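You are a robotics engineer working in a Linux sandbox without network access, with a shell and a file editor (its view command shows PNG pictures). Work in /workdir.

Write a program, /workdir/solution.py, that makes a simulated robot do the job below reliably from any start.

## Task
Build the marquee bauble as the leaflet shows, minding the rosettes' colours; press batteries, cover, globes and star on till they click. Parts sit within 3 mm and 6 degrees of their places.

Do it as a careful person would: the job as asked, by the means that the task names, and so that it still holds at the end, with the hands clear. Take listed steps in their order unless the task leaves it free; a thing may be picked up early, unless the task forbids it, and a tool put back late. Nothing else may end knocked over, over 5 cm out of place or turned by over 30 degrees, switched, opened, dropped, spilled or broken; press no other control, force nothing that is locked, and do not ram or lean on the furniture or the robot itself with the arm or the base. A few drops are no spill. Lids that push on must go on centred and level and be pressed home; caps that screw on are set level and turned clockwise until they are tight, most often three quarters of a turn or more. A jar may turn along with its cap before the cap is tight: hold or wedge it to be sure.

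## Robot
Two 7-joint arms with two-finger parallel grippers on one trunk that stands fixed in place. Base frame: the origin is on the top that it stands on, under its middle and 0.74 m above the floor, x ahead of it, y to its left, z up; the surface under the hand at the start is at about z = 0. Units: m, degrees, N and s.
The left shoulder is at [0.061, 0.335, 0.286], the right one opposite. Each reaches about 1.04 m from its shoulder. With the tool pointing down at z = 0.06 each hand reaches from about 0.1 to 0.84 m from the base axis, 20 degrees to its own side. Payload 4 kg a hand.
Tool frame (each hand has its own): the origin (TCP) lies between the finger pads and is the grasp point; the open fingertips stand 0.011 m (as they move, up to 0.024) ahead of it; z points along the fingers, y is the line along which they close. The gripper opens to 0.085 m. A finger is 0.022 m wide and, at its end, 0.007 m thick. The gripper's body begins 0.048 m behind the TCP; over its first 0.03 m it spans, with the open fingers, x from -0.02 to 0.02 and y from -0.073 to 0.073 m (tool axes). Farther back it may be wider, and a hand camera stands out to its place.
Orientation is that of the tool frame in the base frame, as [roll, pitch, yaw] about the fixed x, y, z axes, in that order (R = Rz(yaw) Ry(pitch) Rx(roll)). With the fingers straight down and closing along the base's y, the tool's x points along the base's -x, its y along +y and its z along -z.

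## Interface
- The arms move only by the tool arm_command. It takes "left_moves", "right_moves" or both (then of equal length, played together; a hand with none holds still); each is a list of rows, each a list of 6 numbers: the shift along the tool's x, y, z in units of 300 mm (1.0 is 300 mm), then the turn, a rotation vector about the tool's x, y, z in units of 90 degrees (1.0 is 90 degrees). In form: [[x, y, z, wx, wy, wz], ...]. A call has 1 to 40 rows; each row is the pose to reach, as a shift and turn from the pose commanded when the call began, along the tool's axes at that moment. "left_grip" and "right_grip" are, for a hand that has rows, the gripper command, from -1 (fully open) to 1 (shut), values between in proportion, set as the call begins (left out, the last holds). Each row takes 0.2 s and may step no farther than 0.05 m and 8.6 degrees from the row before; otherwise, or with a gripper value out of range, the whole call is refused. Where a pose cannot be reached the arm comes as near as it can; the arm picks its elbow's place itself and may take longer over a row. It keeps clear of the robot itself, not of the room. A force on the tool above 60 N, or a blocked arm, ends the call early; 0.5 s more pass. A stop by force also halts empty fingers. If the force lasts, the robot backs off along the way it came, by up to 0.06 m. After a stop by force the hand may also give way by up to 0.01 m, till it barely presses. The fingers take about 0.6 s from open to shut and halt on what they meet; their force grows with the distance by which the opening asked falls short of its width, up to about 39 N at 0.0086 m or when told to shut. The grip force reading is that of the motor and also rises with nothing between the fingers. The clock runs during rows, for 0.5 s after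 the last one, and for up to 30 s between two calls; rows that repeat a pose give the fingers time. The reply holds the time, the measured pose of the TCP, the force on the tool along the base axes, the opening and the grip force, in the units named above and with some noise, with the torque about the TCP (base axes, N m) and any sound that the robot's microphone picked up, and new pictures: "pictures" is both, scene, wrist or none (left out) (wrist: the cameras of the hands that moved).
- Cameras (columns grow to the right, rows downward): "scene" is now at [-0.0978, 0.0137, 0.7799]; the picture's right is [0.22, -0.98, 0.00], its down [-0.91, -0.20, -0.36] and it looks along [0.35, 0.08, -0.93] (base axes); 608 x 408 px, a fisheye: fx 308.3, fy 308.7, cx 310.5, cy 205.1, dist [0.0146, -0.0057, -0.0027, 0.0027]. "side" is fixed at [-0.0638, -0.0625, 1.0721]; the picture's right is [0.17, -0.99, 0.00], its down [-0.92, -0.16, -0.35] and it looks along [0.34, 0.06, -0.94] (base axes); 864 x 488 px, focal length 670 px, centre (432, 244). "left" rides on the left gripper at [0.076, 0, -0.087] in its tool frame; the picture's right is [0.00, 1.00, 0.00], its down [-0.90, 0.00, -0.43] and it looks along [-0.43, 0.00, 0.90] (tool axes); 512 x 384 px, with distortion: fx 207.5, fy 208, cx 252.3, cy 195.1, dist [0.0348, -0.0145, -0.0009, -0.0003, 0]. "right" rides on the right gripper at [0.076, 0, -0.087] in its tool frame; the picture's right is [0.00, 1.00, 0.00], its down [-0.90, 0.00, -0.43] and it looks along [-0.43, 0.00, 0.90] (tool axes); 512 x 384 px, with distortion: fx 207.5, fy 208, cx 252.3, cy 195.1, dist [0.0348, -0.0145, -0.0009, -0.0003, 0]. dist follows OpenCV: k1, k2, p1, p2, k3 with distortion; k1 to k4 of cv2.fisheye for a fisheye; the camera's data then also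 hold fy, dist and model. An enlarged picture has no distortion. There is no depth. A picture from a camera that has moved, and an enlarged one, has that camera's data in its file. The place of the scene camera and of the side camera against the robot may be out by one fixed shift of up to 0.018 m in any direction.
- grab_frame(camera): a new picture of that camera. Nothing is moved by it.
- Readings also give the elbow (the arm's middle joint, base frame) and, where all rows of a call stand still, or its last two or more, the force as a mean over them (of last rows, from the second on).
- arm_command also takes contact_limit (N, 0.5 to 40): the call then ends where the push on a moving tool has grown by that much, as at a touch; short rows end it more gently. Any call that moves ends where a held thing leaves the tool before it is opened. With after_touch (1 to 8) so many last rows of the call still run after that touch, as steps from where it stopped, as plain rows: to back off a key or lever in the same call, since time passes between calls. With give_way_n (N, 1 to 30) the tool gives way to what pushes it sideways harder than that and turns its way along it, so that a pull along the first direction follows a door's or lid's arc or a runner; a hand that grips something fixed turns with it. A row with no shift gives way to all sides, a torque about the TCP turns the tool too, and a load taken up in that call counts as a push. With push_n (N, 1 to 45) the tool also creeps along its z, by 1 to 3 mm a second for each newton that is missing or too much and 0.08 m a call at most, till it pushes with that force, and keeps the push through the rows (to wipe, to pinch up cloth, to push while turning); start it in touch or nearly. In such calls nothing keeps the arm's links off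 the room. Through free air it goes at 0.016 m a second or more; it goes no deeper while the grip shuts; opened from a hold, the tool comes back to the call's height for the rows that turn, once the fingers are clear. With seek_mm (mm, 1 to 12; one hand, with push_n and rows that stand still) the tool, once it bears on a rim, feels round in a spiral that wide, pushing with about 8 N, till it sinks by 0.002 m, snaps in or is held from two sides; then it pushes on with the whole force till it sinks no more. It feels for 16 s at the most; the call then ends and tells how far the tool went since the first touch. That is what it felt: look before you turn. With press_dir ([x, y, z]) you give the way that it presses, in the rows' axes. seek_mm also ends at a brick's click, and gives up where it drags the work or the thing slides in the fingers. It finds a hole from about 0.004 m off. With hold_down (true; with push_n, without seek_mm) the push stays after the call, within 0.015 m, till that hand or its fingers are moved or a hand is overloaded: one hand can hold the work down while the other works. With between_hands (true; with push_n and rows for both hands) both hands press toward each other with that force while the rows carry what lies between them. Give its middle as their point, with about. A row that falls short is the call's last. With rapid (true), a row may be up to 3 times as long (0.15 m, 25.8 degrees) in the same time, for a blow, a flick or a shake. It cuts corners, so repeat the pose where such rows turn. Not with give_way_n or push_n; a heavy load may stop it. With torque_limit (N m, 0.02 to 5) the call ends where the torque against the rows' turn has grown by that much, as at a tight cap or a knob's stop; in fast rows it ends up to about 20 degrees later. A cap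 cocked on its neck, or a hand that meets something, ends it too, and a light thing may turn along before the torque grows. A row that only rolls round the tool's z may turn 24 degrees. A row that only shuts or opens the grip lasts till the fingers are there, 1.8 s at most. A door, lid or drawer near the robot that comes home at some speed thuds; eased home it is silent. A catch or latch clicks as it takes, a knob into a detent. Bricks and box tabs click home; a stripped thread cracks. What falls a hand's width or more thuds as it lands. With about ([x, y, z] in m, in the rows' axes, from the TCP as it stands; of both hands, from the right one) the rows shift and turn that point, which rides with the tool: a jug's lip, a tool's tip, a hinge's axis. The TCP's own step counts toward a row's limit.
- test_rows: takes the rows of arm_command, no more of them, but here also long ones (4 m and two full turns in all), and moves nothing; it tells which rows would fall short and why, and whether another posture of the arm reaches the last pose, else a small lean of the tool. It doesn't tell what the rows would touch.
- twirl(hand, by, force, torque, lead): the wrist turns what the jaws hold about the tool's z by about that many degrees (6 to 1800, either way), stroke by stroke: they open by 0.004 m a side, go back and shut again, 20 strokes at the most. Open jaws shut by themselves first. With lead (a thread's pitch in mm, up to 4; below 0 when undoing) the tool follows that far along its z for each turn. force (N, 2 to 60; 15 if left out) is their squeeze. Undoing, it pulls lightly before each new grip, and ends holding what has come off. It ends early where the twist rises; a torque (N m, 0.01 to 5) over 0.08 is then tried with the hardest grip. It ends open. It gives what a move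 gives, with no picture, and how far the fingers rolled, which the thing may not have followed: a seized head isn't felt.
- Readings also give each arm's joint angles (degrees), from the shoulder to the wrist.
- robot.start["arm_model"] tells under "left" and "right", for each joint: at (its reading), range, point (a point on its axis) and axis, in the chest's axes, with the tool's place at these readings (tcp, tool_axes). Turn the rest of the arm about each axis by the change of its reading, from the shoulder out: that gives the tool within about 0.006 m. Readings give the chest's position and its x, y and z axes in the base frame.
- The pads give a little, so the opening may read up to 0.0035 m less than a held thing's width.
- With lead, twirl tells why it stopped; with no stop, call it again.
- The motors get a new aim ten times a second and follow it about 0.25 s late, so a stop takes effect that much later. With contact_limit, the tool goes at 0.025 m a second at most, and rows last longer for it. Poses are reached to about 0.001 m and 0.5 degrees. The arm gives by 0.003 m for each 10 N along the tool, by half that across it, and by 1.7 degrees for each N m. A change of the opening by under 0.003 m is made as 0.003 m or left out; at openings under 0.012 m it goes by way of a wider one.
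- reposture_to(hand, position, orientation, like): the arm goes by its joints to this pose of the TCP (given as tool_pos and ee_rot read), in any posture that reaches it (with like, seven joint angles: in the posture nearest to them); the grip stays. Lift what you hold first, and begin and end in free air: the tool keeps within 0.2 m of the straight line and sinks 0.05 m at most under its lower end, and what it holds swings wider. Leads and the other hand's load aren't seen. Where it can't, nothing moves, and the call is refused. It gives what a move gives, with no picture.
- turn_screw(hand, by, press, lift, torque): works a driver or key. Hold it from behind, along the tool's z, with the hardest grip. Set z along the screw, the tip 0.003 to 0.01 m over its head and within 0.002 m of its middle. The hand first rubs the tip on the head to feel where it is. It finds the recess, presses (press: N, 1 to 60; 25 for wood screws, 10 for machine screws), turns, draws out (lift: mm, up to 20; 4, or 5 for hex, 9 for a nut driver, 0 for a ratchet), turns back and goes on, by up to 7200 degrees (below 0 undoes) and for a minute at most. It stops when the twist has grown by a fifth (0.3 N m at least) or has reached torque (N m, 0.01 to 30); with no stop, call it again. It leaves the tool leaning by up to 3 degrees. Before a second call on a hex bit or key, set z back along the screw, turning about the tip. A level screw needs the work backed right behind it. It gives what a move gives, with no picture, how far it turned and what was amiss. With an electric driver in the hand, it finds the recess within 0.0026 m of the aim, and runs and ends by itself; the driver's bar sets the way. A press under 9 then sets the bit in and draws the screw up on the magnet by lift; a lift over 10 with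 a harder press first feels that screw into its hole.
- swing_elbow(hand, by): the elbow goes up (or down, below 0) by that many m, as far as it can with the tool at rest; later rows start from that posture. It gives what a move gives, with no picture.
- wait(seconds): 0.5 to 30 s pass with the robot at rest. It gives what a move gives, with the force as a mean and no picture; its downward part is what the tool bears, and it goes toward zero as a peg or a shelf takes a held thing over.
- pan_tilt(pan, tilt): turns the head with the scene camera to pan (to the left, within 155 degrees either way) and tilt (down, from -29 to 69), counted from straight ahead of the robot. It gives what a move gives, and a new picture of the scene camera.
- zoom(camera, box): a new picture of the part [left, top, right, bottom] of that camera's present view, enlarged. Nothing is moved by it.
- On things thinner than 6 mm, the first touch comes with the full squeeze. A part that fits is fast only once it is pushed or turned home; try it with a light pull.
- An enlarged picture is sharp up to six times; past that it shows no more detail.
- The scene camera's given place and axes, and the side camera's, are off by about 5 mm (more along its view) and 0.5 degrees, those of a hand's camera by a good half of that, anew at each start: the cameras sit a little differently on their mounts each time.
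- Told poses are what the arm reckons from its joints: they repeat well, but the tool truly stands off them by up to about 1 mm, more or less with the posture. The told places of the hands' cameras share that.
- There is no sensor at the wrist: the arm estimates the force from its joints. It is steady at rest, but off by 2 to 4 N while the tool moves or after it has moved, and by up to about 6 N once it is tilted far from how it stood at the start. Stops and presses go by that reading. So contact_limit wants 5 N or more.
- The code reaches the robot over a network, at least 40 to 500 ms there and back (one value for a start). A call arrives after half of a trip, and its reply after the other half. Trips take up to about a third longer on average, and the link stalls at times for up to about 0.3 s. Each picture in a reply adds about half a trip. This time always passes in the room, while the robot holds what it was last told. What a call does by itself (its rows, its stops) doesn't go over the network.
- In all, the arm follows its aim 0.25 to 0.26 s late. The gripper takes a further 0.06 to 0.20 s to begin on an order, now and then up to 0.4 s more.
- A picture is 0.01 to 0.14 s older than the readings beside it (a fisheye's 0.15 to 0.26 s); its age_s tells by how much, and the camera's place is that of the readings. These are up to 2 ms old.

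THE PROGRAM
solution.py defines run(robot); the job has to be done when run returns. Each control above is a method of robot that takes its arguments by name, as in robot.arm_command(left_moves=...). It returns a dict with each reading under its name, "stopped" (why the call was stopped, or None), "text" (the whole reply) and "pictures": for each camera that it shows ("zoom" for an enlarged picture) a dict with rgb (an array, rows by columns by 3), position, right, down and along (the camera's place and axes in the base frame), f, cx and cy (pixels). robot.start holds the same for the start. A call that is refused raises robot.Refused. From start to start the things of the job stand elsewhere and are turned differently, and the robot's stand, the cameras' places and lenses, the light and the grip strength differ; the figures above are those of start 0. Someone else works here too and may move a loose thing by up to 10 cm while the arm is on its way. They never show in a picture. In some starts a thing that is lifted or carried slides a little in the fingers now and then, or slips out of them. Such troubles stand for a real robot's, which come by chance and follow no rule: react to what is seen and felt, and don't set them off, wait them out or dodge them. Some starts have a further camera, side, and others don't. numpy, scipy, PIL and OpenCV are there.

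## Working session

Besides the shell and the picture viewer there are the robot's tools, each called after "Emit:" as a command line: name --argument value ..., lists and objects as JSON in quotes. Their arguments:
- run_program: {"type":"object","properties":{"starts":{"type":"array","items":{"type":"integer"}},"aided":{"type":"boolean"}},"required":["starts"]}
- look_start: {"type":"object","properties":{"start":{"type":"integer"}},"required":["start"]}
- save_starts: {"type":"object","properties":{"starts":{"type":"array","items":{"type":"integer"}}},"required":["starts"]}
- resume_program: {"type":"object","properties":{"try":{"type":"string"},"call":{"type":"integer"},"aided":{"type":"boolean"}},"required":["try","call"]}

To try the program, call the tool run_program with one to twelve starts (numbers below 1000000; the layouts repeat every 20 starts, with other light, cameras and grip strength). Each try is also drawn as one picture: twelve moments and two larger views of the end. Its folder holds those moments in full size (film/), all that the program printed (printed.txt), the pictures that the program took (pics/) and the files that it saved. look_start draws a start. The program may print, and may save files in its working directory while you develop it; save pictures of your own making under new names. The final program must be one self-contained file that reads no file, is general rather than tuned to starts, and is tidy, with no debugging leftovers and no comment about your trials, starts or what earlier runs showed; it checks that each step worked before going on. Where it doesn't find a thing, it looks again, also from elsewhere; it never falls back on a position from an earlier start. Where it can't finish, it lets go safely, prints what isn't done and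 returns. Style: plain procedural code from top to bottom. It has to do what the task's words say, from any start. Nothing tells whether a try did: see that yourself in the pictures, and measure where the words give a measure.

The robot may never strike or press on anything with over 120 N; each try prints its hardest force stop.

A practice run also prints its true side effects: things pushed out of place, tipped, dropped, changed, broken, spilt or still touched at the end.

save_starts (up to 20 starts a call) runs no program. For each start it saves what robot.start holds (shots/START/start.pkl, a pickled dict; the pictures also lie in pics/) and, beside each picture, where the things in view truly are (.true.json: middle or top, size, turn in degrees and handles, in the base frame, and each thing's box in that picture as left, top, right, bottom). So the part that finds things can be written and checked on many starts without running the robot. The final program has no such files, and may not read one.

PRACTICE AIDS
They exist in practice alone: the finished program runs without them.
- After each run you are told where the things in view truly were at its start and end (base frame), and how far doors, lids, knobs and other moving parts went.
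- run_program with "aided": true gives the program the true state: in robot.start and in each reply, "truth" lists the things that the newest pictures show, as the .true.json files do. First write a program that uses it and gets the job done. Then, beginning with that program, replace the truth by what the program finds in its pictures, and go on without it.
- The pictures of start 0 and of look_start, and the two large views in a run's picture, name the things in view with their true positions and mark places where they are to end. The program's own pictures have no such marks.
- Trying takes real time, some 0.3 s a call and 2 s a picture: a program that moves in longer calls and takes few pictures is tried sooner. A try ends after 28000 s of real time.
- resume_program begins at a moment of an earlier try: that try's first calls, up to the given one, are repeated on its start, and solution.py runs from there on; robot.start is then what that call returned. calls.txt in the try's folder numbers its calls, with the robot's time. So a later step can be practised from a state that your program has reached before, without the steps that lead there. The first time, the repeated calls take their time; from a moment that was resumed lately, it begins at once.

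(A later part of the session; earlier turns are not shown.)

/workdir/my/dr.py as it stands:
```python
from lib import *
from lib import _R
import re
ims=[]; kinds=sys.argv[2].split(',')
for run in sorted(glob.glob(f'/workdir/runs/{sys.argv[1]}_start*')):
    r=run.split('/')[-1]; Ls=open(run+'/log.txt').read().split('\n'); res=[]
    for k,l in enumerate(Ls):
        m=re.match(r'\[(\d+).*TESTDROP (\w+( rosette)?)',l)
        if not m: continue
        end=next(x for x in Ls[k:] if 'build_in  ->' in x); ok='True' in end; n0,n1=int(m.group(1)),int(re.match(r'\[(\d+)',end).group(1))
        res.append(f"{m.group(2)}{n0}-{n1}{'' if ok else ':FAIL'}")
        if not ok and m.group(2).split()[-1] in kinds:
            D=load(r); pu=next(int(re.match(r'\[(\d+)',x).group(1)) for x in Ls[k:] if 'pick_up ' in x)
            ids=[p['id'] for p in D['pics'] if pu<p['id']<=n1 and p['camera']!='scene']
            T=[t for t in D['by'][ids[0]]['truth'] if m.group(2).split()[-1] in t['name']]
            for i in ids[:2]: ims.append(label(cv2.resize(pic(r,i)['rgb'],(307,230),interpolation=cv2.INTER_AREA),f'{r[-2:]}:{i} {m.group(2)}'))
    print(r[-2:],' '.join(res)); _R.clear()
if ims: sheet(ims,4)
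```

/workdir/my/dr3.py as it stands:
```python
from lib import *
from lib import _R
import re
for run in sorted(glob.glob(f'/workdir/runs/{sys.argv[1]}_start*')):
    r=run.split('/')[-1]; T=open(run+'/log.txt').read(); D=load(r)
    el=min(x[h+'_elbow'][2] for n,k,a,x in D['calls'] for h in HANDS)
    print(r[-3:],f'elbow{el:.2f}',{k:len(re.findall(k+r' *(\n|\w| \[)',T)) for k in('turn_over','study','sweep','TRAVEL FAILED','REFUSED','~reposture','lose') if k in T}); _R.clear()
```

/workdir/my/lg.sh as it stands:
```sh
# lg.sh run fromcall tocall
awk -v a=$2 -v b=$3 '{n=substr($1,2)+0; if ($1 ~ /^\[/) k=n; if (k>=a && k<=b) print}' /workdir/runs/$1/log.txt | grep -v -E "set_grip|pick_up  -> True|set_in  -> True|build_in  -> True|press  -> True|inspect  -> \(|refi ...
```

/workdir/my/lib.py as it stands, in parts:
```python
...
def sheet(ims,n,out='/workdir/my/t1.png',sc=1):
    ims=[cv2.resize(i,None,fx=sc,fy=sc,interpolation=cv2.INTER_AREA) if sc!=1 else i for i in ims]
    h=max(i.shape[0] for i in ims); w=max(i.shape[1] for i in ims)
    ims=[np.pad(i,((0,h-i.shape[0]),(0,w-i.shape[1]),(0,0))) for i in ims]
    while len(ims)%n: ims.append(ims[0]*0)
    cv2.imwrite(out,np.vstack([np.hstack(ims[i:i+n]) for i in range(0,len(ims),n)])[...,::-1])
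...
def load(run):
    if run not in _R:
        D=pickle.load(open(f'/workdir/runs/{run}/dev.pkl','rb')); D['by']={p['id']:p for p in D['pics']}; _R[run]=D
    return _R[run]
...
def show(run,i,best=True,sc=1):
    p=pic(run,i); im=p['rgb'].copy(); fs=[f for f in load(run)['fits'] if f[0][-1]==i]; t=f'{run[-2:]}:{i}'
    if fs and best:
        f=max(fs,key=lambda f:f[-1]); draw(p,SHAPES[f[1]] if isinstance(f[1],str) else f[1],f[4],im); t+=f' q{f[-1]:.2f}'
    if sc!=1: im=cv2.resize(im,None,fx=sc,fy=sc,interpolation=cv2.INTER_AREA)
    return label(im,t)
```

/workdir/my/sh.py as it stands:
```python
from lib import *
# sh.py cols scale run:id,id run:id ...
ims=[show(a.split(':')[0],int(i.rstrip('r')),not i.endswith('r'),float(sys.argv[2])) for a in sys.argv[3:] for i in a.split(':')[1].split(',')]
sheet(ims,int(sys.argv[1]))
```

Emit:
run_program --starts '[60,62,64,65,70,72,78,79]' --aided true

```text
start 60: the program ran to its end; ended at 2130 s after 1225 calls; force stops 0; side effects: none; picture: runs/023_start60/film.png
truly, at the start (base frame, m): plaid insert middle [0.44, 0.363, 0.019], turned -140.0 degrees; paper rosette middle [0.477, -0.19, 0.016], turned -90.0 degrees; paper rosette middle [0.402, -0.265, 0.016], turned -90.0 degrees; paper rosette middle [0.477, -0.34, 0.016], turned -90.0 degrees; paper rosette middle [0.402, -0.34, 0.016], turned -90.0 degrees; paper rosette middle [0.477, -0.265, 0.016], turned -90.0 degrees; paper rosette middle [0.402, -0.19, 0.016], turned -90.0 degrees; light globe middle [0.368, -0.142, 0.019], turned 1.0 degrees; light globe middle [0.435, -0.438, 0.013], turned -112.0 degrees; light globe middle [0.252, -0.144, 0.019], turned -176.0 degrees; light globe middle [0.311, -0.408, 0.019],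 turned 171.0 degrees; light globe middle [0.302, -0.343, 0.019], turned -144.0 degrees; light globe middle [0.316, -0.195, 0.019], turned -78.0 degrees; glitter star middle [0.136, 0.206, 0.007], turned -148.0 degrees; battery middle [0.273, 0.32, 0.013], turned -90.0 degrees; battery middle [0.273, 0.23, 0.013], turned -90.0 degrees
truly, at the end (base frame, m): plaid insert middle [0.354, -0.019, 0.029], turned 90.0 degrees; paper rosette middle [0.353, -0.079, 0.024], turned -74.0 degrees; paper rosette middle [0.301, 0.012, 0.024], turned 138.0 degrees; paper rosette middle [0.301, -0.049, 0.024], turned -42.0 degrees; paper rosette middle [0.353, 0.041, 0.024], turned -30.0 degrees; paper rosette middle [0.405, -0.049, 0.024], turned -56.0 degrees; paper rosette middle [0.405, 0.011, 0.024], turned -74.0 degrees; light globe middle [0.405, 0.011, 0.043], turned -82.0 degrees; light globe middle [0.353, 0.042, 0.043], turned 28.0 degrees; light globe middle [0.301, 0.012, 0.043], turned -65.0 degrees; light globe middle [0.3, -0.048, 0.043], turned 19.0 degrees; light globe middle [0.352, -0.078, 0.043], turned -38.0 degrees; light globe middle [0.404, -0.049, 0.043], turned -81.0 degrees; glitter star middle [0.352, -0.02, 0.038], turned 125.0 degrees; battery middle [0.467, -0.019, 0.023], turned -90.0 degrees; battery middle [0.492, -0.02, 0.023], turned 90.0 degrees
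The bauble is built.
t=2130 calls=1225 pics=221 cpu=511

start 62: the program ran to its end; ended at 1276 s after 965 calls; force stops 0; side effects: none; picture: runs/023_start62/film.png
truly, at the start (base frame, m): plaid insert middle [0.407, 0.211, 0.023], turned -90.0 degrees; paper rosette middle [0.477, -0.29, 0.016], turned -90.0 degrees; paper rosette middle [0.402, -0.365, 0.016], turned -90.0 degrees; paper rosette middle [0.477, -0.44, 0.016], turned -90.0 degrees; paper rosette middle [0.402, -0.44, 0.016], turned -90.0 degrees; paper rosette middle [0.477, -0.365, 0.016], turned -90.0 degrees; paper rosette middle [0.402, -0.29, 0.016], turned -90.0 degrees; light globe middle [0.252, -0.275, 0.019], turned -174.0 degrees; light globe middle [0.275, -0.399, 0.019], turned 3.0 degrees; light globe middle [0.415, -0.509, 0.019], turned 22.0 degrees; light globe middle [0.24, -0.327, 0.019], turned 68.0 degrees; light globe middle [0.31, -0.532, 0.012], turned -97.0 degrees; light globe middle [0.249, -0.471, 0.019], turned 142.0 degrees; glitter star middle [0.147, 0.132, 0.007], turned 96.0 degrees; battery middle [0.273, 0.22, 0.013], turned -90.0 degrees; battery middle [0.273, 0.13, 0.013], turned -90.0 degrees
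truly, at the end (base frame, m): plaid insert middle [0.363, -0.119, 0.029], turned -91.0 degrees; paper rosette middle [0.362, -0.18, 0.024], turned -68.0 degrees; paper rosette middle [0.415, -0.151, 0.024], turned -66.0 degrees; paper rosette middle [0.311, -0.148, 0.024], turned -35.0 degrees; paper rosette middle [0.365, -0.06, 0.024], turned -30.0 degrees; paper rosette middle [0.312, -0.089, 0.024], turned -42.0 degrees; paper rosette middle [0.416, -0.091, 0.024], turned -61.0 degrees; light globe middle [0.362, -0.181, 0.043], turned -82.0 degrees; light globe middle [0.416, -0.092, 0.043], turned -83.0 degrees; light globe middle [0.365, -0.061, 0.043], turned -158.0 degrees; light globe middle [0.311, -0.15, 0.043], turned 52.0 degrees; light globe middle [0.312, -0.09, 0.043], turned 18.0 degrees; light globe middle [0.415, -0.152, 0.043], turned 52.0 degrees; glitter star middle [0.364, -0.117, 0.038], turned -19.0 degrees; battery middle [0.477, -0.123, 0.023], turned -92.0 degrees; battery middle [0.503, -0.124, 0.023], turned -92.0 degrees
The bauble is built.
t=1276 calls=965 pics=159 cpu=183

start 64: the program ran to its end; ended at 1062 s after 977 calls; force stops 0; side effects: none; picture: runs/023_start64/film.png
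truly, at the start (base frame, m): plaid insert middle [0.446, 0.359, 0.019], turned 46.0 degrees; paper rosette middle [0.477, -0.19, 0.016], turned -90.0 degrees; paper rosette middle [0.402, -0.265, 0.016], turned -90.0 degrees; paper rosette middle [0.477, -0.34, 0.016], turned -90.0 degrees; paper rosette middle [0.402, -0.34, 0.016], turned -90.0 degrees; paper rosette middle [0.477, -0.265, 0.016], turned -90.0 degrees; paper rosette middle [0.402, -0.19, 0.016], turned -90.0 degrees; light globe middle [0.317, -0.272, 0.018], turned -57.0 degrees; light globe middle [0.359, -0.426, 0.013], turned -119.0 degrees; light globe middle [0.545, -0.328, 0.013], turned -26.0 degrees; light globe middle [0.215, -0.412, 0.012], turned 148.0 degrees; light globe middle [0.442, -0.398, 0.018], turned -108.0 degrees; light globe middle [0.294, -0.369, 0.018], turned -154.0 degrees; glitter star middle [0.115, 0.139, 0.007], turned -140.0 degrees; battery middle [0.273, 0.32, 0.013], turned -90.0 degrees; battery middle [0.273, 0.23, 0.013], turned -90.0 degrees
truly, at the end (base frame, m): plaid insert middle [0.351, -0.014, 0.029], turned -91.0 degrees; paper rosette middle [0.35, -0.074, 0.024], turned -75.0 degrees; paper rosette middle [0.298, 0.017, 0.024], turned -117.0 degrees; paper rosette middle [0.403, 0.015, 0.024], turned -48.0 degrees; paper rosette middle [0.351, 0.046, 0.024], turned -31.0 degrees; paper rosette middle [0.402, -0.045, 0.024], turned -61.0 degrees; paper rosette middle [0.299, -0.043, 0.024], turned -60.0 degrees; light globe middle [0.402, 0.015, 0.043], turned 22.0 degrees; light globe middle [0.298, -0.043, 0.043], turned -31.0 degrees; light globe middle [0.351, 0.046, 0.043], turned -32.0 degrees; light globe middle [0.299, 0.017,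 0.043], turned 6.0 degrees; light globe middle [0.349, -0.074, 0.043], turned -21.0 degrees; light globe middle [0.402, -0.045, 0.043], turned -23.0 degrees; glitter star middle [0.352, -0.016, 0.038], turned -163.0 degrees; battery middle [0.464, -0.015, 0.023], turned -91.0 degrees; battery middle [0.49, -0.016, 0.023], turned -91.0 degrees
The bauble is built.
t=1062 calls=977 pics=149 cpu=123

start 65: the program ran to its end; ended at 1946 s after 1309 calls; force stops 0; side effects: none; picture: runs/023_start65/film.png
truly, at the start (base frame, m): plaid insert middle [0.442, 0.269, 0.018], turned 60.0 degrees; paper rosette middle [0.477, -0.29, 0.016], turned -90.0 degrees; paper rosette middle [0.402, -0.365, 0.016], turned -90.0 degrees; paper rosette middle [0.477, -0.44, 0.016], turned -90.0 degrees; paper rosette middle [0.402, -0.44, 0.016], turned -90.0 degrees; paper rosette middle [0.477, -0.365, 0.016], turned -90.0 degrees; paper rosette middle [0.402, -0.29, 0.016], turned -90.0 degrees; light globe middle [0.542, -0.418, 0.012], turned 18.0 degrees; light globe middle [0.566, -0.506, 0.012], turned -50.0 degrees; light globe middle [0.249, -0.251, 0.018], turned -161.0 degrees; light globe middle [0.311, -0.354, 0.019], turned -1.0 degrees; light globe middle [0.22, -0.39, 0.012], turned 158.0 degrees; light globe middle [0.314, -0.255, 0.018], turned -49.0 degrees; glitter star middle [0.196, -0.036, 0.007], turned 136.0 degrees; battery middle [0.273, 0.22, 0.013], turned -90.0 degrees; battery middle [0.273, 0.13, 0.013], turned -90.0 degrees
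truly, at the end (base frame, m): plaid insert middle [0.351, 0.117, 0.035], turned 73.0 degrees; paper rosette middle [0.332, 0.061, 0.028], turned -75.0 degrees; paper rosette middle [0.391, 0.074, 0.03], turned -72.0 degrees; paper rosette middle [0.292, 0.103, 0.028], turned -45.0 degrees; paper rosette middle [0.368, 0.173, 0.031], turned -39.0 degrees; paper rosette middle [0.31, 0.16, 0.029], turned -120.0 degrees; paper rosette middle [0.408, 0.131, 0.031], turned -76.0 degrees; light globe middle [0.367, 0.174, 0.05], turned -41.0 degrees; light globe middle [0.309, 0.161, 0.049], turned -21.0 degrees; light globe middle [0.332, 0.059, 0.048], turned -71.0 degrees; light globe middle [0.408, 0.13, 0.051], turned 85.0 degrees; light globe middle [0.291, 0.103, 0.048], turned -90.0 degrees; light globe middle [0.391, 0.073, 0.049], turned -70.0 degrees; glitter star middle [0.46, 0.199, 0.016], turned 172.0 degrees; battery middle [0.46, 0.084, 0.031], turned -107.0 degrees; battery middle [0.484, 0.076, 0.031], turned -107.0 degrees
gave up cover
gave up star
The bauble is built.
t=1946 calls=1309 pics=238 cpu=519

start 70: the program ran to its end; ended at 1936 s after 1225 calls; force stops 0; side effects: none; picture: runs/023_start70/film.png
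truly, at the start (base frame, m): plaid insert middle [0.477, 0.34, 0.021], turned 66.0 degrees; paper rosette middle [0.477, -0.19, 0.016], turned -90.0 degrees; paper rosette middle [0.402, -0.265, 0.016], turned -90.0 degrees; paper rosette middle [0.477, -0.34, 0.016], turned -90.0 degrees; paper rosette middle [0.402, -0.34, 0.016], turned -90.0 degrees; paper rosette middle [0.477, -0.265, 0.016], turned -90.0 degrees; paper rosette middle [0.402, -0.19, 0.016], turned -90.0 degrees; light globe middle [0.296, -0.371, 0.019], turned -77.0 degrees; light globe middle [0.224, -0.4, 0.014], turned -172.0 degrees; light globe middle [0.216, -0.221, 0.013], turned 172.0 degrees; light globe middle [0.418, -0.43, 0.013], turned -79.0 degrees; light globe middle [0.203, -0.083, 0.012], turned -122.0 degrees; light globe middle [0.316, -0.298, 0.019], turned -145.0 degrees; glitter star middle [0.12, -0.006, 0.007], turned -35.0 degrees; battery middle [0.273, 0.32, 0.013], turned -90.0 degrees; battery middle [0.273, 0.23, 0.013], turned -90.0 degrees
truly, at the end (base frame, m): plaid insert middle [0.356, -0.009, 0.029], turned 88.0 degrees; paper rosette middle [0.354, -0.07, 0.024], turned -73.0 degrees; paper rosette middle [0.408, -0.041, 0.024], turned -63.0 degrees; paper rosette middle [0.304, -0.038, 0.024], turned -32.0 degrees; paper rosette middle [0.357, 0.051, 0.024], turned -37.0 degrees; paper rosette middle [0.304, 0.022, 0.024], turned -111.0 degrees; paper rosette middle [0.41, 0.02, 0.024], turned -74.0 degrees; light globe middle [0.407, -0.041, 0.043], turned 69.0 degrees; light globe middle [0.409, 0.019, 0.043], turned -83.0 degrees; light globe middle [0.303, -0.039, 0.043], turned 102.0 degrees; light globe middle [0.358, 0.05, 0.043],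 turned -64.0 degrees; light globe middle [0.305, 0.021, 0.043], turned 111.0 degrees; light globe middle [0.355, -0.07, 0.043], turned -38.0 degrees; glitter star middle [0.401, -0.018, 0.036], turned -134.0 degrees; battery middle [0.496, -0.014, 0.023], turned -92.0 degrees; battery middle [0.47, -0.013, 0.023], turned -92.0 degrees
gave up star
The bauble is built.
t=1936 calls=1225 pics=228 cpu=841

start 72: the program ran to its end; ended at 1186 s after 971 calls; force stops 0; side effects: none; picture: runs/023_start72/film.png
truly, at the start (base frame, m): plaid insert middle [0.456, 0.325, 0.022], turned 89.0 degrees; paper rosette middle [0.477, -0.19, 0.016], turned -90.0 degrees; paper rosette middle [0.402, -0.265, 0.016], turned -90.0 degrees; paper rosette middle [0.477, -0.34, 0.016], turned -90.0 degrees; paper rosette middle [0.402, -0.34, 0.016], turned -90.0 degrees; paper rosette middle [0.477, -0.265, 0.016], turned -90.0 degrees; paper rosette middle [0.402, -0.19, 0.016], turned -90.0 degrees; light globe middle [0.349, -0.142, 0.019], turned -175.0 degrees; light globe middle [0.291, -0.157, 0.019], turned 120.0 degrees; light globe middle [0.374, -0.396, 0.019], turned -108.0 degrees; light globe middle [0.239, -0.227, 0.019], turned -105.0 degrees; light globe middle [0.549, -0.329, 0.012], turned -81.0 degrees; light globe middle [0.224, -0.361, 0.014], turned 149.0 degrees; glitter star middle [0.14, 0.032, 0.007], turned -130.0 degrees; battery middle [0.273, 0.32, 0.013], turned -90.0 degrees; battery middle [0.273, 0.23, 0.013], turned -90.0 degrees
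truly, at the end (base frame, m): plaid insert middle [0.354, -0.011, 0.029], turned 88.0 degrees; paper rosette middle [0.351, -0.07, 0.024], turned -75.0 degrees; paper rosette middle [0.404, -0.042, 0.024], turned -63.0 degrees; paper rosette middle [0.301, -0.038, 0.024], turned -43.0 degrees; paper rosette middle [0.356, 0.049, 0.024], turned -32.0 degrees; paper rosette middle [0.302, 0.021, 0.024], turned -46.0 degrees; paper rosette middle [0.407, 0.018, 0.024], turned 29.0 degrees; light globe middle [0.406, 0.017, 0.043], turned -177.0 degrees; light globe middle [0.404, -0.043, 0.043], turned 34.0 degrees; light globe middle [0.302, 0.021, 0.043], turned -68.0 degrees; light globe middle [0.3, -0.039, 0.043], turned 158.0 degrees; light globe middle [0.356, 0.049, 0.043], turned -33.0 degrees; light globe middle [0.351, -0.071, 0.043], turned -39.0 degrees; glitter star middle [0.357, -0.011, 0.038], turned -94.0 degrees; battery middle [0.467, -0.016, 0.023], turned -93.0 degrees; battery middle [0.493, -0.017, 0.023], turned -93.0 degrees
The bauble is built.
t=1186 calls=971 pics=154 cpu=161

start 78: the program ran to its end; ended at 2254 s after 1547 calls; force stops 0; side effects: none; picture: runs/023_start78/film.png
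truly, at the start (base frame, m): plaid insert middle [0.474, 0.349, 0.02], turned -14.0 degrees; paper rosette middle [0.477, -0.19, 0.016], turned -90.0 degrees; paper rosette middle [0.402, -0.265, 0.016], turned -90.0 degrees; paper rosette middle [0.477, -0.34, 0.016], turned -90.0 degrees; paper rosette middle [0.402, -0.34, 0.016], turned -90.0 degrees; paper rosette middle [0.477, -0.265, 0.016], turned -90.0 degrees; paper rosette middle [0.402, -0.19, 0.016], turned -90.0 degrees; light globe middle [0.266, -0.448, 0.012], turned -90.0 degrees; light globe middle [0.526, -0.289, 0.019], turned 111.0 degrees; light globe middle [0.403, -0.432, 0.013], turned -131.0 degrees; light globe middle [0.246, -0.316, 0.019], turned 121.0 degrees; light globe middle [0.264, -0.164, 0.019], turned -25.0 degrees; light globe middle [0.329, -0.454, 0.013], turned -60.0 degrees; glitter star middle [0.124, 0.227, 0.007], turned -88.0 degrees; battery middle [0.273, 0.32, 0.013], turned -90.0 degrees; battery middle [0.273, 0.23, 0.013], turned -90.0 degrees
truly, at the end (base frame, m): plaid insert middle [0.347, -0.025, 0.029], turned -94.0 degrees; paper rosette middle [0.344, -0.085, 0.024], turned -74.0 degrees; paper rosette middle [0.398, -0.059, 0.024], turned -58.0 degrees; paper rosette middle [0.294, -0.052, 0.024], turned -52.0 degrees; paper rosette middle [0.351, 0.034, 0.024], turned -44.0 degrees; paper rosette middle [0.298, 0.008, 0.024], turned -48.0 degrees; paper rosette middle [0.401, 0.002, 0.024], turned -85.0 degrees; light globe middle [0.397, -0.059, 0.043], turned 77.0 degrees; light globe middle [0.343, -0.086, 0.043], turned -25.0 degrees; light globe middle [0.297, 0.007, 0.043], turned -11.0 degrees; light globe middle [0.4, 0.001, 0.043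], turned -26.0 degrees; light globe middle [0.35, 0.034, 0.043], turned 78.0 degrees; light globe middle [0.293, -0.053, 0.043], turned 0.0 degrees; glitter star middle [0.348, -0.023, 0.038], turned -22.0 degrees; battery middle [0.461, -0.033, 0.023], turned -95.0 degrees; battery middle [0.486, -0.034, 0.023], turned -95.0 degrees
The bauble is built.
t=2254 calls=1547 pics=277 cpu=449

start 79: the program ran to its end; ended at 2408 s after 1274 calls; force stops 0; side effects: none; picture: runs/023_start79/film.png
truly, at the start (base frame, m): plaid insert middle [0.444, 0.371, 0.018], turned -84.0 degrees; paper rosette middle [0.477, -0.19, 0.016], turned -90.0 degrees; paper rosette middle [0.402, -0.265, 0.016], turned -90.0 degrees; paper rosette middle [0.477, -0.34, 0.016], turned -90.0 degrees; paper rosette middle [0.402, -0.34, 0.016], turned -90.0 degrees; paper rosette middle [0.477, -0.265, 0.016], turned -90.0 degrees; paper rosette middle [0.402, -0.19, 0.016], turned -90.0 degrees; light globe middle [0.302, -0.15, 0.019], turned -166.0 degrees; light globe middle [0.298, -0.284, 0.019], turned 176.0 degrees; light globe middle [0.52, -0.394, 0.019], turned -141.0 degrees; light globe middle [0.251, -0.255, 0.019], turned -25.0 degrees; light globe middle [0.438, -0.405, 0.019], turned 109.0 degrees; light globe middle [0.281, -0.457, 0.012], turned -84.0 degrees; glitter star middle [0.252, 0.131, 0.013], turned -113.0 degrees; battery middle [0.273, 0.32, 0.013], turned -90.0 degrees; battery middle [0.273, 0.23, 0.013], turned -90.0 degrees
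truly, at the end (base frame, m): plaid insert middle [0.354, -0.009, 0.029], turned -88.0 degrees; paper rosette middle [0.356, -0.069, 0.024], turned -71.0 degrees; paper rosette middle [0.407, -0.037, 0.024], turned -68.0 degrees; paper rosette middle [0.304, -0.041, 0.024], turned -40.0 degrees; paper rosette middle [0.351, 0.05, 0.024], turned -27.0 degrees; paper rosette middle [0.301, 0.019, 0.024], turned -45.0 degrees; paper rosette middle [0.404, 0.023, 0.024], turned 169.0 degrees; light globe middle [0.356, -0.069, 0.043], turned -20.0 degrees; light globe middle [0.406, -0.037, 0.043], turned 63.0 degrees; light globe middle [0.351, 0.051, 0.043], turned -20.0 degrees; light globe middle [0.404, 0.023, 0.043], turned -158.0 degrees; light globe middle [0.3, 0.018, 0.043], turned -5.0 degrees; light globe middle [0.303, -0.041, 0.043], turned 112.0 degrees; glitter star middle [0.413, 0.08, 0.022], turned -42.0 degrees; battery middle [0.468, -0.005, 0.023], turned -88.0 degrees; battery middle [0.493, -0.004, 0.023], turned -89.0 degrees
gave up star
The bauble is built.
t=2407 calls=1274 pics=248 cpu=843
```

```bash
cd /workdir/my; python3 dr.py 023 none; python3 dr3.py 023; grep -n -E "TESTDROP cover|GAVE" ../runs/023_start65/log.txt | cut -c1-120; n=$(grep -m1 "TESTDROP cover" ../runs/023_start65/log.txt | sed 's/\[\([0-9]*\).*/\1/'); sh lg.sh ../runs/023_start65 $n $((n+110)) 170 | grep -v "refit\|~test" | head -70
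```

```text
60 battery45-98 cover159-202 green rosette368-735 green rosette673-735 star1159-1223
62 battery83-122 cover146-191 red rosette301-356 globe541-599 globe753-816 star915-963
64 battery81-142 red rosette321-365 green rosette411-482 globe645-710
65 battery97-141 cover163-283:FAIL insert306-348 green rosette484-517 globe610-699 globe902-993 star1104-1307:FAIL
70 battery46-87 insert188-231 green rosette401-499 globe548-658 globe676-740 star1021-1224:FAIL
72 battery46-96 cover154-195 insert219-252 gold rosette273-339 gold rosette307-339 globe500-594 globe541-594 star922-970
78 battery83-124 cover146-205 gold rosette263-688 gold rosette599-688 globe978-1049 globe1085-1154 star1483-1545
79 battery46-86 cover164-208 insert232-275 gold rosette296-336 red rosette489-539 globe582-711 globe625-711 star1047-1273:FAIL
t60 elbow0.25 {'turn_over': 3, 'study': 8, 'sweep': 0, 'lose': 5}
t62 elbow0.23 {'study': 1, 'lose': 6}
t64 elbow0.37 {'turn_over': 1, 'REFUSED': 1, '~reposture': 1, 'lose': 4}
t65 elbow0.28 {'study': 9, 'sweep': 0, 'lose': 8}
t70 elbow0.21 {'study': 8, 'sweep': 0, '~reposture': 2, 'lose': 6}
t72 elbow0.34 {'study': 2, '~reposture': 1, 'lose': 8}
t78 elbow0.29 {'turn_over': 1, 'study': 5, 'sweep': 0, 'lose': 7}
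t79 elbow0.31 {'study': 10, 'sweep': 0, 'lose': 9}
108:[163 t219]   TESTDROP cover [517.  -87.8 124.3]y177.3l[ 0.1 -0.1]
189:[283 t563] GAVE UP cover
943:[1307 t1942] GAVE UP star
[163] TESTDROP cover [517. -87.8 124.3]y177.3l[0.1 -0.1]
[167] sight_seat -> True [355.4 -114.1 -0.]y-0.6l[0. -0.] q0.63 pic[167] 
[168] put_down [397.9 29.1 35.3]y170.6l[0. -0.3]
[168] lose 
[169] set_in -> False 
[169] pick_up cover [517. -87.8 14.]y177.1l[0. 0.] False True
[169] plan_grasp -> None 
[170] plan_grasp -> (right,[517. -87.8 42.5]y177.1l[-0. -0.],0.0281,14.1) 
[171] inspect -> None 
[172] inspect -> None 
[172] study cover [517. -87.8 14.]y177.1l[0. 0.]
[182] find_askew -> [522.7 -114.8 29.3]y-0.5l[45.6 -2.3] (pic175,pic178,pic182) cpu26
[182] study -> [522.7 -114.8 29.3]y-0.5l[45.6 -2.3] 
[182] plan_grasp -> None 
[182] plan_grasp -> None 
[182] pick_up -> False 
[182] survey 
[187] leaflet_pose -> [351.1 -111.9 0.]y-0.2l[0. -0.] 
[187] sweep (cover)
[226] pick_up cover [616.4 62.1 8.]y36.3l[22. 12.7] False True
[226] plan_grasp -> None 
[226] plan_grasp -> None 
[226] study cover [616.4 62.1 8.]y36.3l[22. 12.7]
[231] find_askew -> None (pic231) cpu11
[231] pick_up -> False 
[231] pick_up cover [202.4 -34.6 8.]y56.1l[5.6 49.2] False True
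[231] plan_grasp -> None 
[231] plan_grasp -> None 
[231] study cover [202.4 -34.6 8.]y56.1l[5.6 49.2]
[241] find_askew -> None (pic235,pic238,pic241) cpu16
[241] pick_up -> False 
[241] pick_up cover [459.5 51.7 14.]y43.4l[-2.1 50.6] False True
[241] plan_grasp -> None 
[241] plan_grasp -> None 
[241] study cover [459.5 51.7 14.]y43.4l[-2.1 50.6]
[250] find_askew -> None (pic244,pic247,pic250) cpu27
[250] pick_up -> False 
[250] pick_up cover [478.3 450. 8.]y-0.0l[-0. 50.] False True
[250] plan_grasp -> None 
[250] plan_grasp -> None 
[250] study cover [478.3 450. 8.]y-0.0l[-0. 50.]
[259] find_askew -> None (pic253,pic256,pic259) cpu28
[259] pick_up -> False 
[259] pick_up cover [582.1 453.2 8.]y171.1l[-22.4 44.8] False True
[259] plan_grasp -> None 
[259] plan_grasp -> None 
[259] study cover [582.1 453.2 8.]y171.1l[-22.4 44.8]
[272] find_askew -> None (pic262,pic267,pic272) cpu29
[272] pick_up -> False 
[272] pick_up cover [619.9 -109. 8.]y17.5l[-6.7 -49.2] False True
[272] plan_grasp -> None 
[272] plan_grasp -> None 
[272] study cover [619.9 -109. 8.]y17.5l[-6.7 -49.2]
```

```bash
cd /workdir/my; sh lg.sh ../runs/023_start65 283 400 170 | grep -v "refit\|~test\|plan_grasp" | head -60; python3 sh.py 3 0.66 023_start65:175,178,182 2>&1 | tail -3
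```

```text
[283] leaflet_pose -> [351.1 -111.9 0.]y-0.2l[0. -0.] 
[283] build_in -> False 
[283] GAVE UP cover
[283] survey 
[286] leaflet_pose -> [351.1 -111.9 0.]y-0.2l[0. -0.] 
[286] build_in insert [0. 0. 21.]y0.0l[0. 0.]
[288] sight_posts -> pic288 [354.9 -115.2 -0.]y-0.7l[0. -0.] q0.97 
[288] pick_up insert [437.5 273.9 13.]y30.1l[-1.4 3.9] False False
[300] feel -> 0.522 l err[0.7 -0.3] at [441.8 271.3 39.9]y-75.2l[-0.1 5.4] F[-1.3 -0.5 2.8] o31.6 q7 44 
[301] shows_back -> False pic295 
[303] set_in [0. 0. 21.]y0.0l[0. 0.]
[304] sight_held -> pic304 q0.64 n16 in [-0.1 0.2 28.3] now [441.5 268.6 97.2]y29.0l[0.4 5.2] 
[304] read_direction -> None [441.5 268.6 97.2]y149.2l[0.4 5.2] 
[305] sight_seat -> True [354.9 -115.2 -0.]y-0.7l[0. -0.] q0.64 pic[304] 
[306] TESTDROP insert [364.7 -66.4 125.]y-48.7l[-0.7 0.8]
[309] put_down [441.8 271.3 39.9]y-75.2l[-0.1 5.4]
[309] lose 
[310] set_in -> False 
[312] sight_posts -> pic312 [354.6 -115.4 0.]y-0.5l[0. 0.] q0.25 
[312] pick_up insert [364.8 -66.8 16.]y175.6l[0. 0.] False True
[316] inspect -> None cpu5
[317] inspect -> None cpu5
[317] study insert [364.8 -66.8 16.]y175.6l[0. 0.]
[326] find_askew -> [364.3 -90.5 38.]y52.1l[-0.1 0.3] (pic320,pic323,pic326) cpu26
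[326] study -> [364.3 -90.5 38.]y52.1l[-0.1 0.3] 
[333] feel -> -0.197 l err[-0.4 -0.1] at [363.9 -90.4 65.7]y149.8l[-0. 0.4] F[-1.6 -0.1 0.7] o31.1 q7 116 
[334] shows_back -> False pic329 
[336] set_in [0. 0. 21.]y0.0l[0. 0.]
[337] sight_held -> pic337 q0.87 n1 in [-0.5 0.4 28.3] now [364.6 -90. 96.8]y53.0l[-0.2 0.1] 
[337] read_direction -> None [364.6 -90. 96.8]y173.0l[-0.2 0.1] 
[338] sight_seat -> True [354.6 -115.4 0.]y-0.5l[0. 0.] q0.87 pic[337] 
[341] sight_held -> pic341 q0.93 n1 in [-0.3 0.5 28.4] now [354.3 -114.5 52.6]y179.8l[0.2 0.1] 
[344] feel -> 1.84 l err[0.3 -0.] at [354.4 -115.6 50.2]y155.8l[-0.4 -0.] F[-1.4 -0.9 2.3] o17.9 q7 109 
[348] seen_in -> [354.9 -115.1 22.4]y179.8l[0.2 0.2] goal [354.6 -115.4 21.]y179.5l[0. 0.] 
[348] survey 
[352] leaflet_pose -> [351.1 -111.9 0.]y-0.2l[0. -0.] 
[352] build_in gold rosette [52. 30. 23.]y0.0l[0. 0.]
[352] pick_up gold rosette [399.6 -287.8 15.5]y0.1l[-0.6 0.3] False False
[364] feel -> 0.286 r err[0.4 0.3] at [401.9 -289.5 35.5]y134.8l[-0.7 -0.1] F[-2.5 0.5 2.3] o54.3 q7 175 
[365] shows_back -> False pic359 
[367] set_in [52. 30. 23.]y0.0l[0. 0.]
[370] sight_seat -> True [355.5 -115.1 0.]y-0.5l[0. -0.] q1.00 pic[370] 
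[373] sight_held -> pic373 q0.74 n1 in [-0.1 -0.1 19.6] now [407.5 -84.8 52.2]y29.3l[0.5 -0.3] 
[376] feel -> 2.15 r err[-0.5 0.1] at [407.2 -85.4 43.8]y162.4l[0. -0.3] F[-3.2 0.9 2.8] o38.9 q7 161 
[380] seen_in -> [407.6 -85.3 22.6]y27.3l[0.2 -0.1] goal [407.7 -85.6 23.]y29.5l[0. -0.] 
[380] build_in green rosette [52. -30. 23.]y0.0l[0. 0.]
[380] pick_up green rosette [400.8 -364.6 15.5]y-0.0l[0. -0.1] False False
[392] feel -> -0.256 r err[0.3 0.3] at [401.8 -364.9 34.1]y120.0l[-0.2 0.1] F[-1.9 1.9 0.9] o54.0 q7 176 
[393] shows_back -> False pic387 
[395] set_in [52. -30. 23.]y0.0l[0. 0.]
[398] sight_seat -> True [355.1 -115.5 0.]y-0.5l[0. 0.] q1.00 pic[398] 
```

View /workdir/my/t1.png

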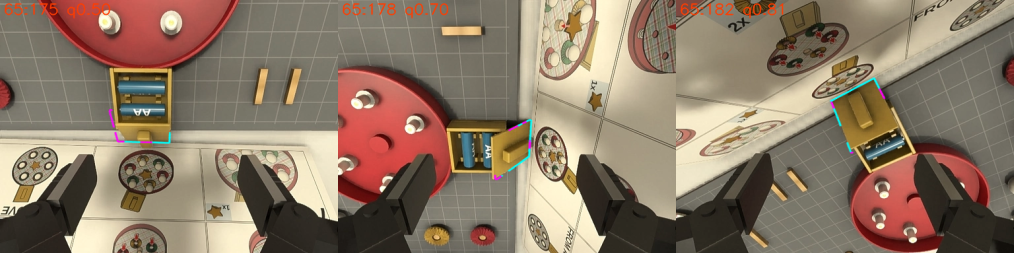

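```bash
cd /workdir/my; for s in "65 1104 1307" "70 1021 1224" "79 1047 1273"; do set -- $s; echo "== $1"; sh lg.sh ../runs/023_start$1 $2 $3 150 | grep -v "refit\|~test\|plan_grasp -> (\|inspect\|study star\|leaflet_pose\|pick_up -> False\|study ->\|shows_back" | head -${N:-34}; done
```

```text
== 65
[1104] TESTDROP star [328.8 -51.7 126.4]y-161.4l[0.3 0.3]
[1110] sight_seat -> True [353. -116.6 0.]y-0.1l[0. 0.] q0.78 pic[1110] cpu2
[1111] put_down [198.1 -30.4 28.4]y172.1l[1.1 1.]
[1111] lose 
[1112] set_in -> False 
[1112] pick_up star [330.1 -54.6 41.]y36.3l[0. 0.] False True
[1125] feel -> -0.253 l err[0.1 -0.2] at [383.9 -54.6 53.9]y157.4l[-8.7 10.1] F[-0.2 -0.9 -0.3] o57.7 q7 176 
[1144] find_askew -> [384.8 -65.1 35.7]y3.5l[4.1 -0.1] (pic1138,pic1141,pic1144) cpu52
[1152] feel -> -0.561 l err[0.1 -0.3] at [383.6 -67.5 51.8]y-50.6l[4. -0.3] F[-2. 0.1 1.8] o57.1 q7 46 
[1155] set_in [0. 0. 46.]y0.0l[0. 0.]
[1158] sight_seat -> False [353. -116.6 0.]y-0.1l[0. 0.] q0.13 pic[1158] 
[1159] ~ {} [397.3 175.2 204.7] F [-1.1 -0.9 0.6] heard: thud stopped in row 6 (left hand): the held thing left the tool; the comman 
[1163] find_tray -> False [353. -116.6 0.]y-0.1l[0. 0.] cpu3
[1163] put_down [383.6 -67.5 51.8]y-50.6l[4. -0.3]
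[1163] lose 
[1164] set_in -> False 
[1164] pick_up star [400.2 176.5 20.]y-16.0l[0. 0.] False True
[1177] feel -> -0.253 l err[0. 0.4] at [464.8 203.4 37.7]y-10.6l[18.6 -0.3] F[-0.6 -0.1 1.2] o57.7 q7 43 
[1180] set_in [0. 0. 46.]y0.0l[0. 0.]
[1183] sight_seat -> False [353. -116.6 0.]y-0.1l[0. 0.] q0.06 pic[1183] 
[1187] find_tray -> False [353. -116.6 0.]y-0.1l[0. 0.] cpu3
[1187] put_down [464.8 203.4 37.7]y-10.6l[18.6 -0.3]
[1190] feel -> -0.0953 l err[-0.1 0.2] at [464.7 203.6 37.1]y-10.8l[18.7 -0.3] F[-1.5 -0.6 0.5] o43.1 q7 45 
[1192] set_in -> False 
[1192] pick_up star [460.9 206.8 24.4]y44.9l[18.8 -0.] True True
[1200] feel -> -0.157 l err[-0.2 -0.1] at [465.8 203.2 37.7]y-12.0l[19.3 0.6] F[-0.9 -0.2 1.9] o59.1 q7 47 
[1203] set_in [0. 0. 46.]y0.0l[0. 0.]
[1206] sight_seat -> False [353. -116.6 0.]y-0.1l[0. 0.] q0.06 pic[1206] cpu2
[1210] find_tray -> False [353. -116.6 0.]y-0.1l[0. 0.] cpu3
[1210] put_down [465.8 203.2 37.7]y-12.0l[19.3 0.6]
[1213] feel -> 0.481 l err[-0.4 -0.3] at [465.4 202.9 37.7]y-12.0l[19.2 0.7] F[-1.5 0. 2.7] o43.7 q7 48 
[1215] set_in -> False 
[1215] pick_up star [461.8 205.8 24.8]y43.6l[19.1 0.6] True True
[1223] feel -> -0.411 l err[-0.5 -0.2] at [464.7 200.7 37.6]y-11.2l[19.1 -0.7] F[-0.6 0.6 1.8] o56.3 q7 47 
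== 70
[1021] TESTDROP star [394. -16.2 125.5]y155.6l[0.2 -0.3]
[1027] sight_seat -> True [357.8 -8.6 -0.]y-1.1l[0. -0.] q0.84 pic[1027] cpu2
[1028] put_down [121.5 -4.9 28.]y144.5l[0.6 -0.4]
[1028] lose 
[1029] set_in -> False 
[1029] pick_up star [392.6 -19. 41.]y65.8l[0. 0.] False True
[1049] find_askew -> None (pic1042,pic1045,pic1049) cpu59
[1049] survey 
[1053] pick_up star [391.3 -17.6 41.]y37.8l[-0. 0.] False False
[1072] pick_up star [477.5 8. 20.]y5.4l[0.1 -0.1] False False
[1072] plan_grasp -> None cpu6
[1072] plan_grasp -> None cpu6
[1072] sweep (star)
[1112] pick_up star [400.2 304.8 20.]y4.7l[-4.6 54.8] False True
[1127] find_askew -> None (pic1121,pic1124,pic1127) cpu54
[1127] pick_up star [536. 126.1 14.]y-1.5l[56.4 -1.6] False True
[1127] plan_grasp -> None 
[1145] find_askew -> None (pic1136,pic1141,pic1145) cpu51
[1145] pick_up star [406.4 245.5 20.]y39.2l[-1.4 55.7] False True
[1159] find_askew -> None (pic1153,pic1156,pic1159) cpu50
[1159] pick_up star [228.6 -534.4 14.]y39.5l[-47.8 -26.6] False True
[1174] find_askew -> None (pic1168,pic1171,pic1174) cpu50
[1174] pick_up star [353.5 652.5 14.]y58.2l[48.8 -26.2] False True
[1191] find_askew -> None (pic1184,pic1187,pic1191) cpu52
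[1191] pick_up star [398.5 -10.6 41.]y30.5l[-27.4 -12.] False True
[1206] find_askew -> None (pic1199,pic1202,pic1206) cpu59
[1206] survey 
[1210] pick_up star [399.1 -17.3 41.]y60.6l[0.1 0.] False False
[1224] pick_up star [474.8 10.8 20.]y16.5l[-0.1 -0.] False False
[1224] plan_grasp -> None cpu5
[1224] plan_grasp -> None cpu5
[1224] build_in -> False 
[1224] GAVE UP star
== 79
[1047] TESTDROP star [383.6 76.8 126.2]y-130.1l[0.1 0.2]
[1053] sight_seat -> True [354.2 -8.2 0.]y1.8l[-0. 0.] q0.87 pic[1053] 
[1054] put_down [250. 129.4 34.5]y174.8l[0.5 -0.1]
[1054] lose 
[1055] set_in -> False 
[1055] pick_up star [381.3 79. 41.]y104.1l[0. 0.] False True
[1069] find_askew -> None (pic1063,pic1066,pic1069) cpu60
[1069] survey 
[1073] pick_up star [359.7 56.4 41.]y46.3l[-0.2 0.1] False False
[1078] pick_up star [413.4 18.5 41.]y21.0l[0.1 -0.] False False
[1081] pick_up star [411.3 -35.1 41.]y42.9l[-0.1 -0.2] False False
[1086] pick_up star [413.7 77.6 20.]y61.5l[-0.1 0.] False False
[1091] sweep (star)
[1131] pick_up star [535.4 99.8 14.]y-0.2l[56.7 -0.2] False True
[1131] plan_grasp -> None 
[1150] find_askew -> None (pic1141,pic1146,pic1150) cpu47
[1150] pick_up star [535.8 -123.3 14.]y0.6l[56.2 0.5] False True
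[1150] plan_grasp -> None 
[1169] find_askew -> None (pic1160,pic1165,pic1169) cpu49
[1169] pick_up star [390.2 302.9 20.]y8.7l[-8.4 53.7] False True
[1184] find_askew -> None (pic1178,pic1181,pic1184) cpu48
[1184] pick_up star [428. 239.7 20.]y14.5l[-4. 55.4] False True
[1198] find_askew -> None (pic1192,pic1195,pic1198) cpu48
[1198] pick_up star [572.9 1.9 14.]y13.9l[-1. -30.] False True
[1198] plan_grasp -> None cpu6
[1198] plan_grasp -> None cpu6
[1208] find_askew -> [476.7 83.3 48.4]y9.7l[-0.5 57.1] (pic1202,pic1208) cpu33
[1217] feel -> -0.253 r err[-0.5 0.1] at [470.8 90.5 59.]y75.1l[-8.7 33.] F[0.6 0.7 -1.4] o57.1 q7 6 
[1235] find_askew -> None (pic1228,pic1231,pic1235) cpu53
[1235] pick_up star [227.7 -523. 14.]y18.8l[-30.5 -44.6] False True
[1250] find_askew -> None (pic1244,pic1247,pic1250) cpu49
[1250] survey 
[1255] pick_up star [359.7 56.4 41.]y46.4l[-0.2 0.1] False False
[1260] pick_up star [413.4 18.6 41.]y20.8l[0.1 0.] False False
```

```bash
cd /workdir/my; sh lg.sh ../runs/023_start65 1120 1158 150 | grep -v "~test" | tail -22 | head -14; grep "^\[11[25]" ../runs/023_start65/log.txt | grep set_grip | tr -s ' '; python3 - <<'E'
from lib import *
ims=[]
for r,ids in (('023_start65',(1119,1122,1141,1149,1158)),('023_start70',(1042,1045,1049)),('023_start79',(1063,1066,1069))):
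    D=load(r)
    for i in ids:
        i=min(D['by'],key=lambda j:abs(j-i)); ims.append(show(r,i,False,.6)); print(i,[(t['centre'],t['tilt']) for t in D['by'][i]['truth'] if 'star' in t['name']],end=' ')
sheet(ims,4)
E
```

```text
[1120] refit -> ([385.1 -60.3 38.4]y66.8l[-8.7 10.3],0.784) (pic1116,pic1120) 
[1121] plan_grasp -> (left,[383.8 -54.4 54.1]y157.4l[-8.7 10.3],0.0574,43.4) 
[1125] feel -> -0.253 l err[0.1 -0.2] at [383.9 -54.6 53.9]y157.4l[-8.7 10.1] F[-0.2 -0.9 -0.3] o57.7 q7 176 
[1126] shows_back -> False pic1120 
[1131] plan_grasp -> (left,[383.8 -54.4 54.1]y157.4l[-8.7 10.3],0.0574,43.4) 
[1133] refit -> ([386.8 -65.2 34.1]y70.6l[5.8 7.2],0.647) (pic1133) 
[1134] refit -> ([384.1 -64.5 37.4]y4.0l[0.3 -1.],0.679) (pic1134) 
[1134] refit -> ([385.2 -64.2 37.2]y68.7l[10.7 9.6],0.614) (pic1134) 
[1134] inspect -> None cpu7
[1135] refit -> ([382. -63. 40.7]y3.1l[-0. 0.4],0.694) (pic1135) 
[1135] refit -> ([382. -63. 40.8]y3.1l[-0. 0.3],0.695) (pic1135) 
[1135] inspect -> None cpu7
[1135] study star [385.1 -60.3 38.4]y66.8l[-8.7 10.3]
[1144] refit -> ([384.5 -65.2 35.8]y3.4l[-0.1 -0.1],0.82) (pic1138,pic1141,pic1144) 
[1126 t1641] set_grip -> None ask 38.4 o44.8 f21.2 
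[1129 t1645] set_grip -> None ask 57.4 o57.1 f0.1 
[1153 t1713] set_grip -> None ask 38.4 o43.7 f18.6 
1120 [([0.387, -0.064, 0.031], 12)] 1120 [([0.387, -0.064, 0.031], 12)] 1141 [([0.386, -0.068, 0.028], 0)] 1148 [([0.386, -0.068, 0.028], 0)] 1158 [([0.453, -0.083, 0.102], 3)] 1042 [([0.401, -0.018, 0.036], 51)] 1045 [([0.401, -0.018, 0.036], 51)] 1049 [([0.401, -0.018, 0.036], 51)] 1063 [([0.413, 0.08, 0.022], 69)] 1066 [([0.413, 0.08, 0.022], 69)] 1069 [([0.413, 0.08, 0.022], 69)] 
```

View /workdir/my/t1.png

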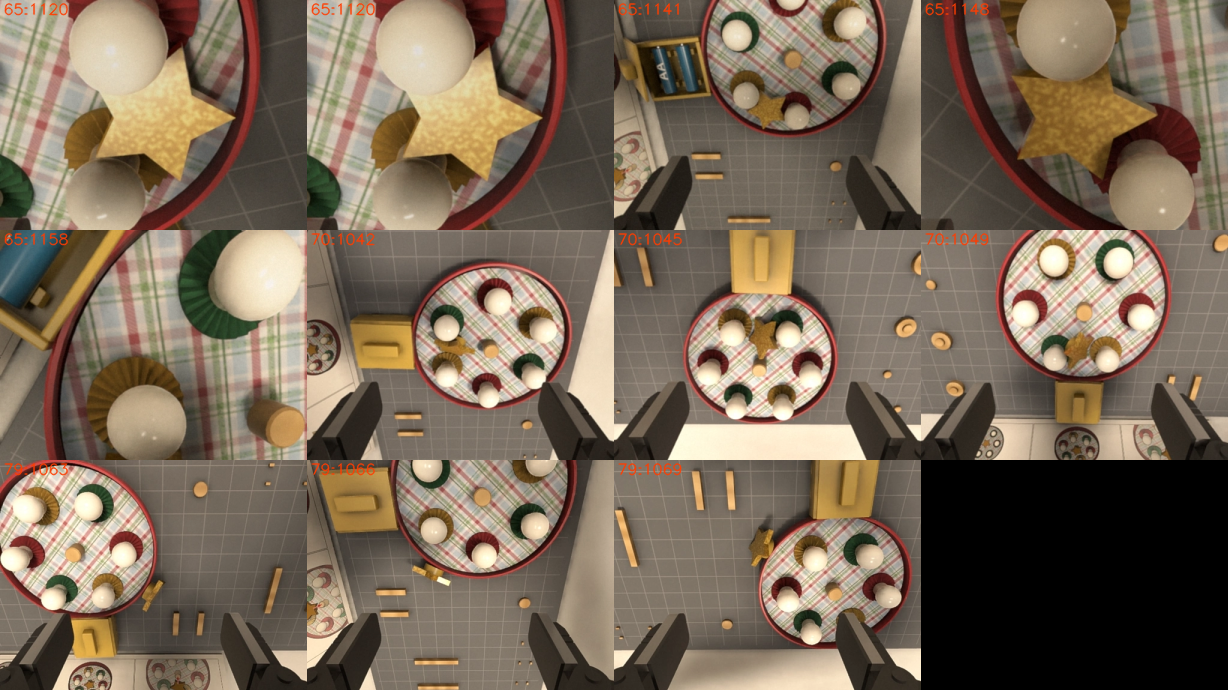

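```bash
cd /workdir/my; for s in "60 368 735" "78 263 688"; do set -- $s; echo "== $1"; sh lg.sh ../runs/023_start$1 $2 $3 130 | grep -E "TESTDROP|pick_up [a-z]|find_askew|sweep|survey|turn_over|set_aside|build_in|None cpu" | grep -v "inspect" | head -40; done
```

```text
== 60
[368] TESTDROP green rosette [374.8 -120.6 124.4]y170.8l[0.4 -0.1]
[374] pick_up green rosette [374.5 -120.5 15.5]y24.1l[0. 0.] False True
[403] find_askew -> [390.4 -127.9 19.3]y-9.2l[19.8 26.] (pic396,pic399,pic403) cpu10
[421] survey 
[426] pick_up green rosette [387.1 -131.5 15.5]y0.8l[-0. 0.1] False False
[440] pick_up green rosette [308.7 -76.7 36.5]y-0.1l[0.1 0.] False False
[446] pick_up green rosette [383.8 -72.9 36.5]y-0.0l[0.1 -0.] False False
[451] sweep (green rosette)
[492] pick_up green rosette [391.7 -129.1 15.5]y-8.5l[-31.5 -15.7] False True
[525] pick_up green rosette [398.5 58.9 36.5]y-28.7l[44.7 71.4] False True
[539] find_askew -> None (pic533,pic536,pic539) cpu20
[539] pick_up green rosette [294. -88.3 36.5]y-13.8l[29.8 50.7] False True
[553] find_askew -> [391.1 -128.7 19.2]y-4.9l[16.8 27.8] (pic547,pic550,pic553) cpu16
[579] find_askew -> [392.5 -130. 19.6]y14.8l[17.9 27.5] (pic571,pic575,pic579) cpu8
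[597] pick_up green rosette [319.2 -96.9 36.5]y-3.9l[4.1 60.3] False True
[612] find_askew -> [392.3 -129.8 19.]y-2.0l[16. 29.9] (pic605,pic608,pic612) cpu15
[636] find_askew -> [392.4 -129.9 19.4]y-25.0l[16.1 27.6] (pic630,pic633,pic636) cpu8
[646] plan_grasp -> None cpu9
[661] find_askew -> [392.5 -129.9 19.5]y-5.8l[17.6 28.2] (pic655,pic658,pic661) cpu8
[661] plan_grasp -> None cpu9
[672] turn_over 
[673] TESTDROP green rosette [400.9 -41.3 307.5]y38.9l[8.1 -55.1]
[676] set_aside 
[678] pick_up green rosette [397. -22.9 36.5]y98.1l[0. 0.] False True
[696] turn_over 
[704] set_aside 
[711] pick_up green rosette [274.6 92.1 13.7]y30.1l[0. 0.] True True
[735] build_in red rosette [0. 60. 23.]y0.0l[0. 0.]
[735] pick_up red rosette [398.5 -334.5 15.5]y0.2l[-0.4 0.3] False False
== 78
[263] TESTDROP gold rosette [443.8 6.6 125.8]y167.6l[0.4 -0.7]
[269] pick_up gold rosette [443.4 6.8 15.5]y14.8l[0. 0.] False True
[269] plan_grasp -> None cpu4
[269] plan_grasp -> None cpu4
[278] find_askew -> [431.5 7.9 31.7]y-2.4l[-27.9 1.8] (pic272,pic275,pic278) cpu9
[314] pick_up gold rosette [474.7 -341.7 15.5]y-0.1l[-0.9 0.5] False False
[385] pick_up gold rosette [477.5 -339.2 14.2]y-2.1l[0.4 -1.5] True True
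[452] pick_up gold rosette [476.4 -339.3 12.8]y-0.1l[1.2 -0.7] True True
[519] pick_up gold rosette [476.9 -339.9 13.6]y1.2l[1.7 -1.6] True True
[586] pick_up gold rosette [476.8 -339.3 13.1]y1.8l[1.2 -2.] True True
[599] TESTDROP gold rosette [383.7 -7.5 125.]y-53.9l[0.5 -0.1]
[605] pick_up gold rosette [383.6 -7.4 36.5]y39.8l[0. 0.] False True
[688] build_in green rosette [52. -30. 23.]y0.0l[0. 0.]
[688] pick_up green rosette [399.7 -266.3 15.5]y-0.3l[0.3 -0.2] False False
```

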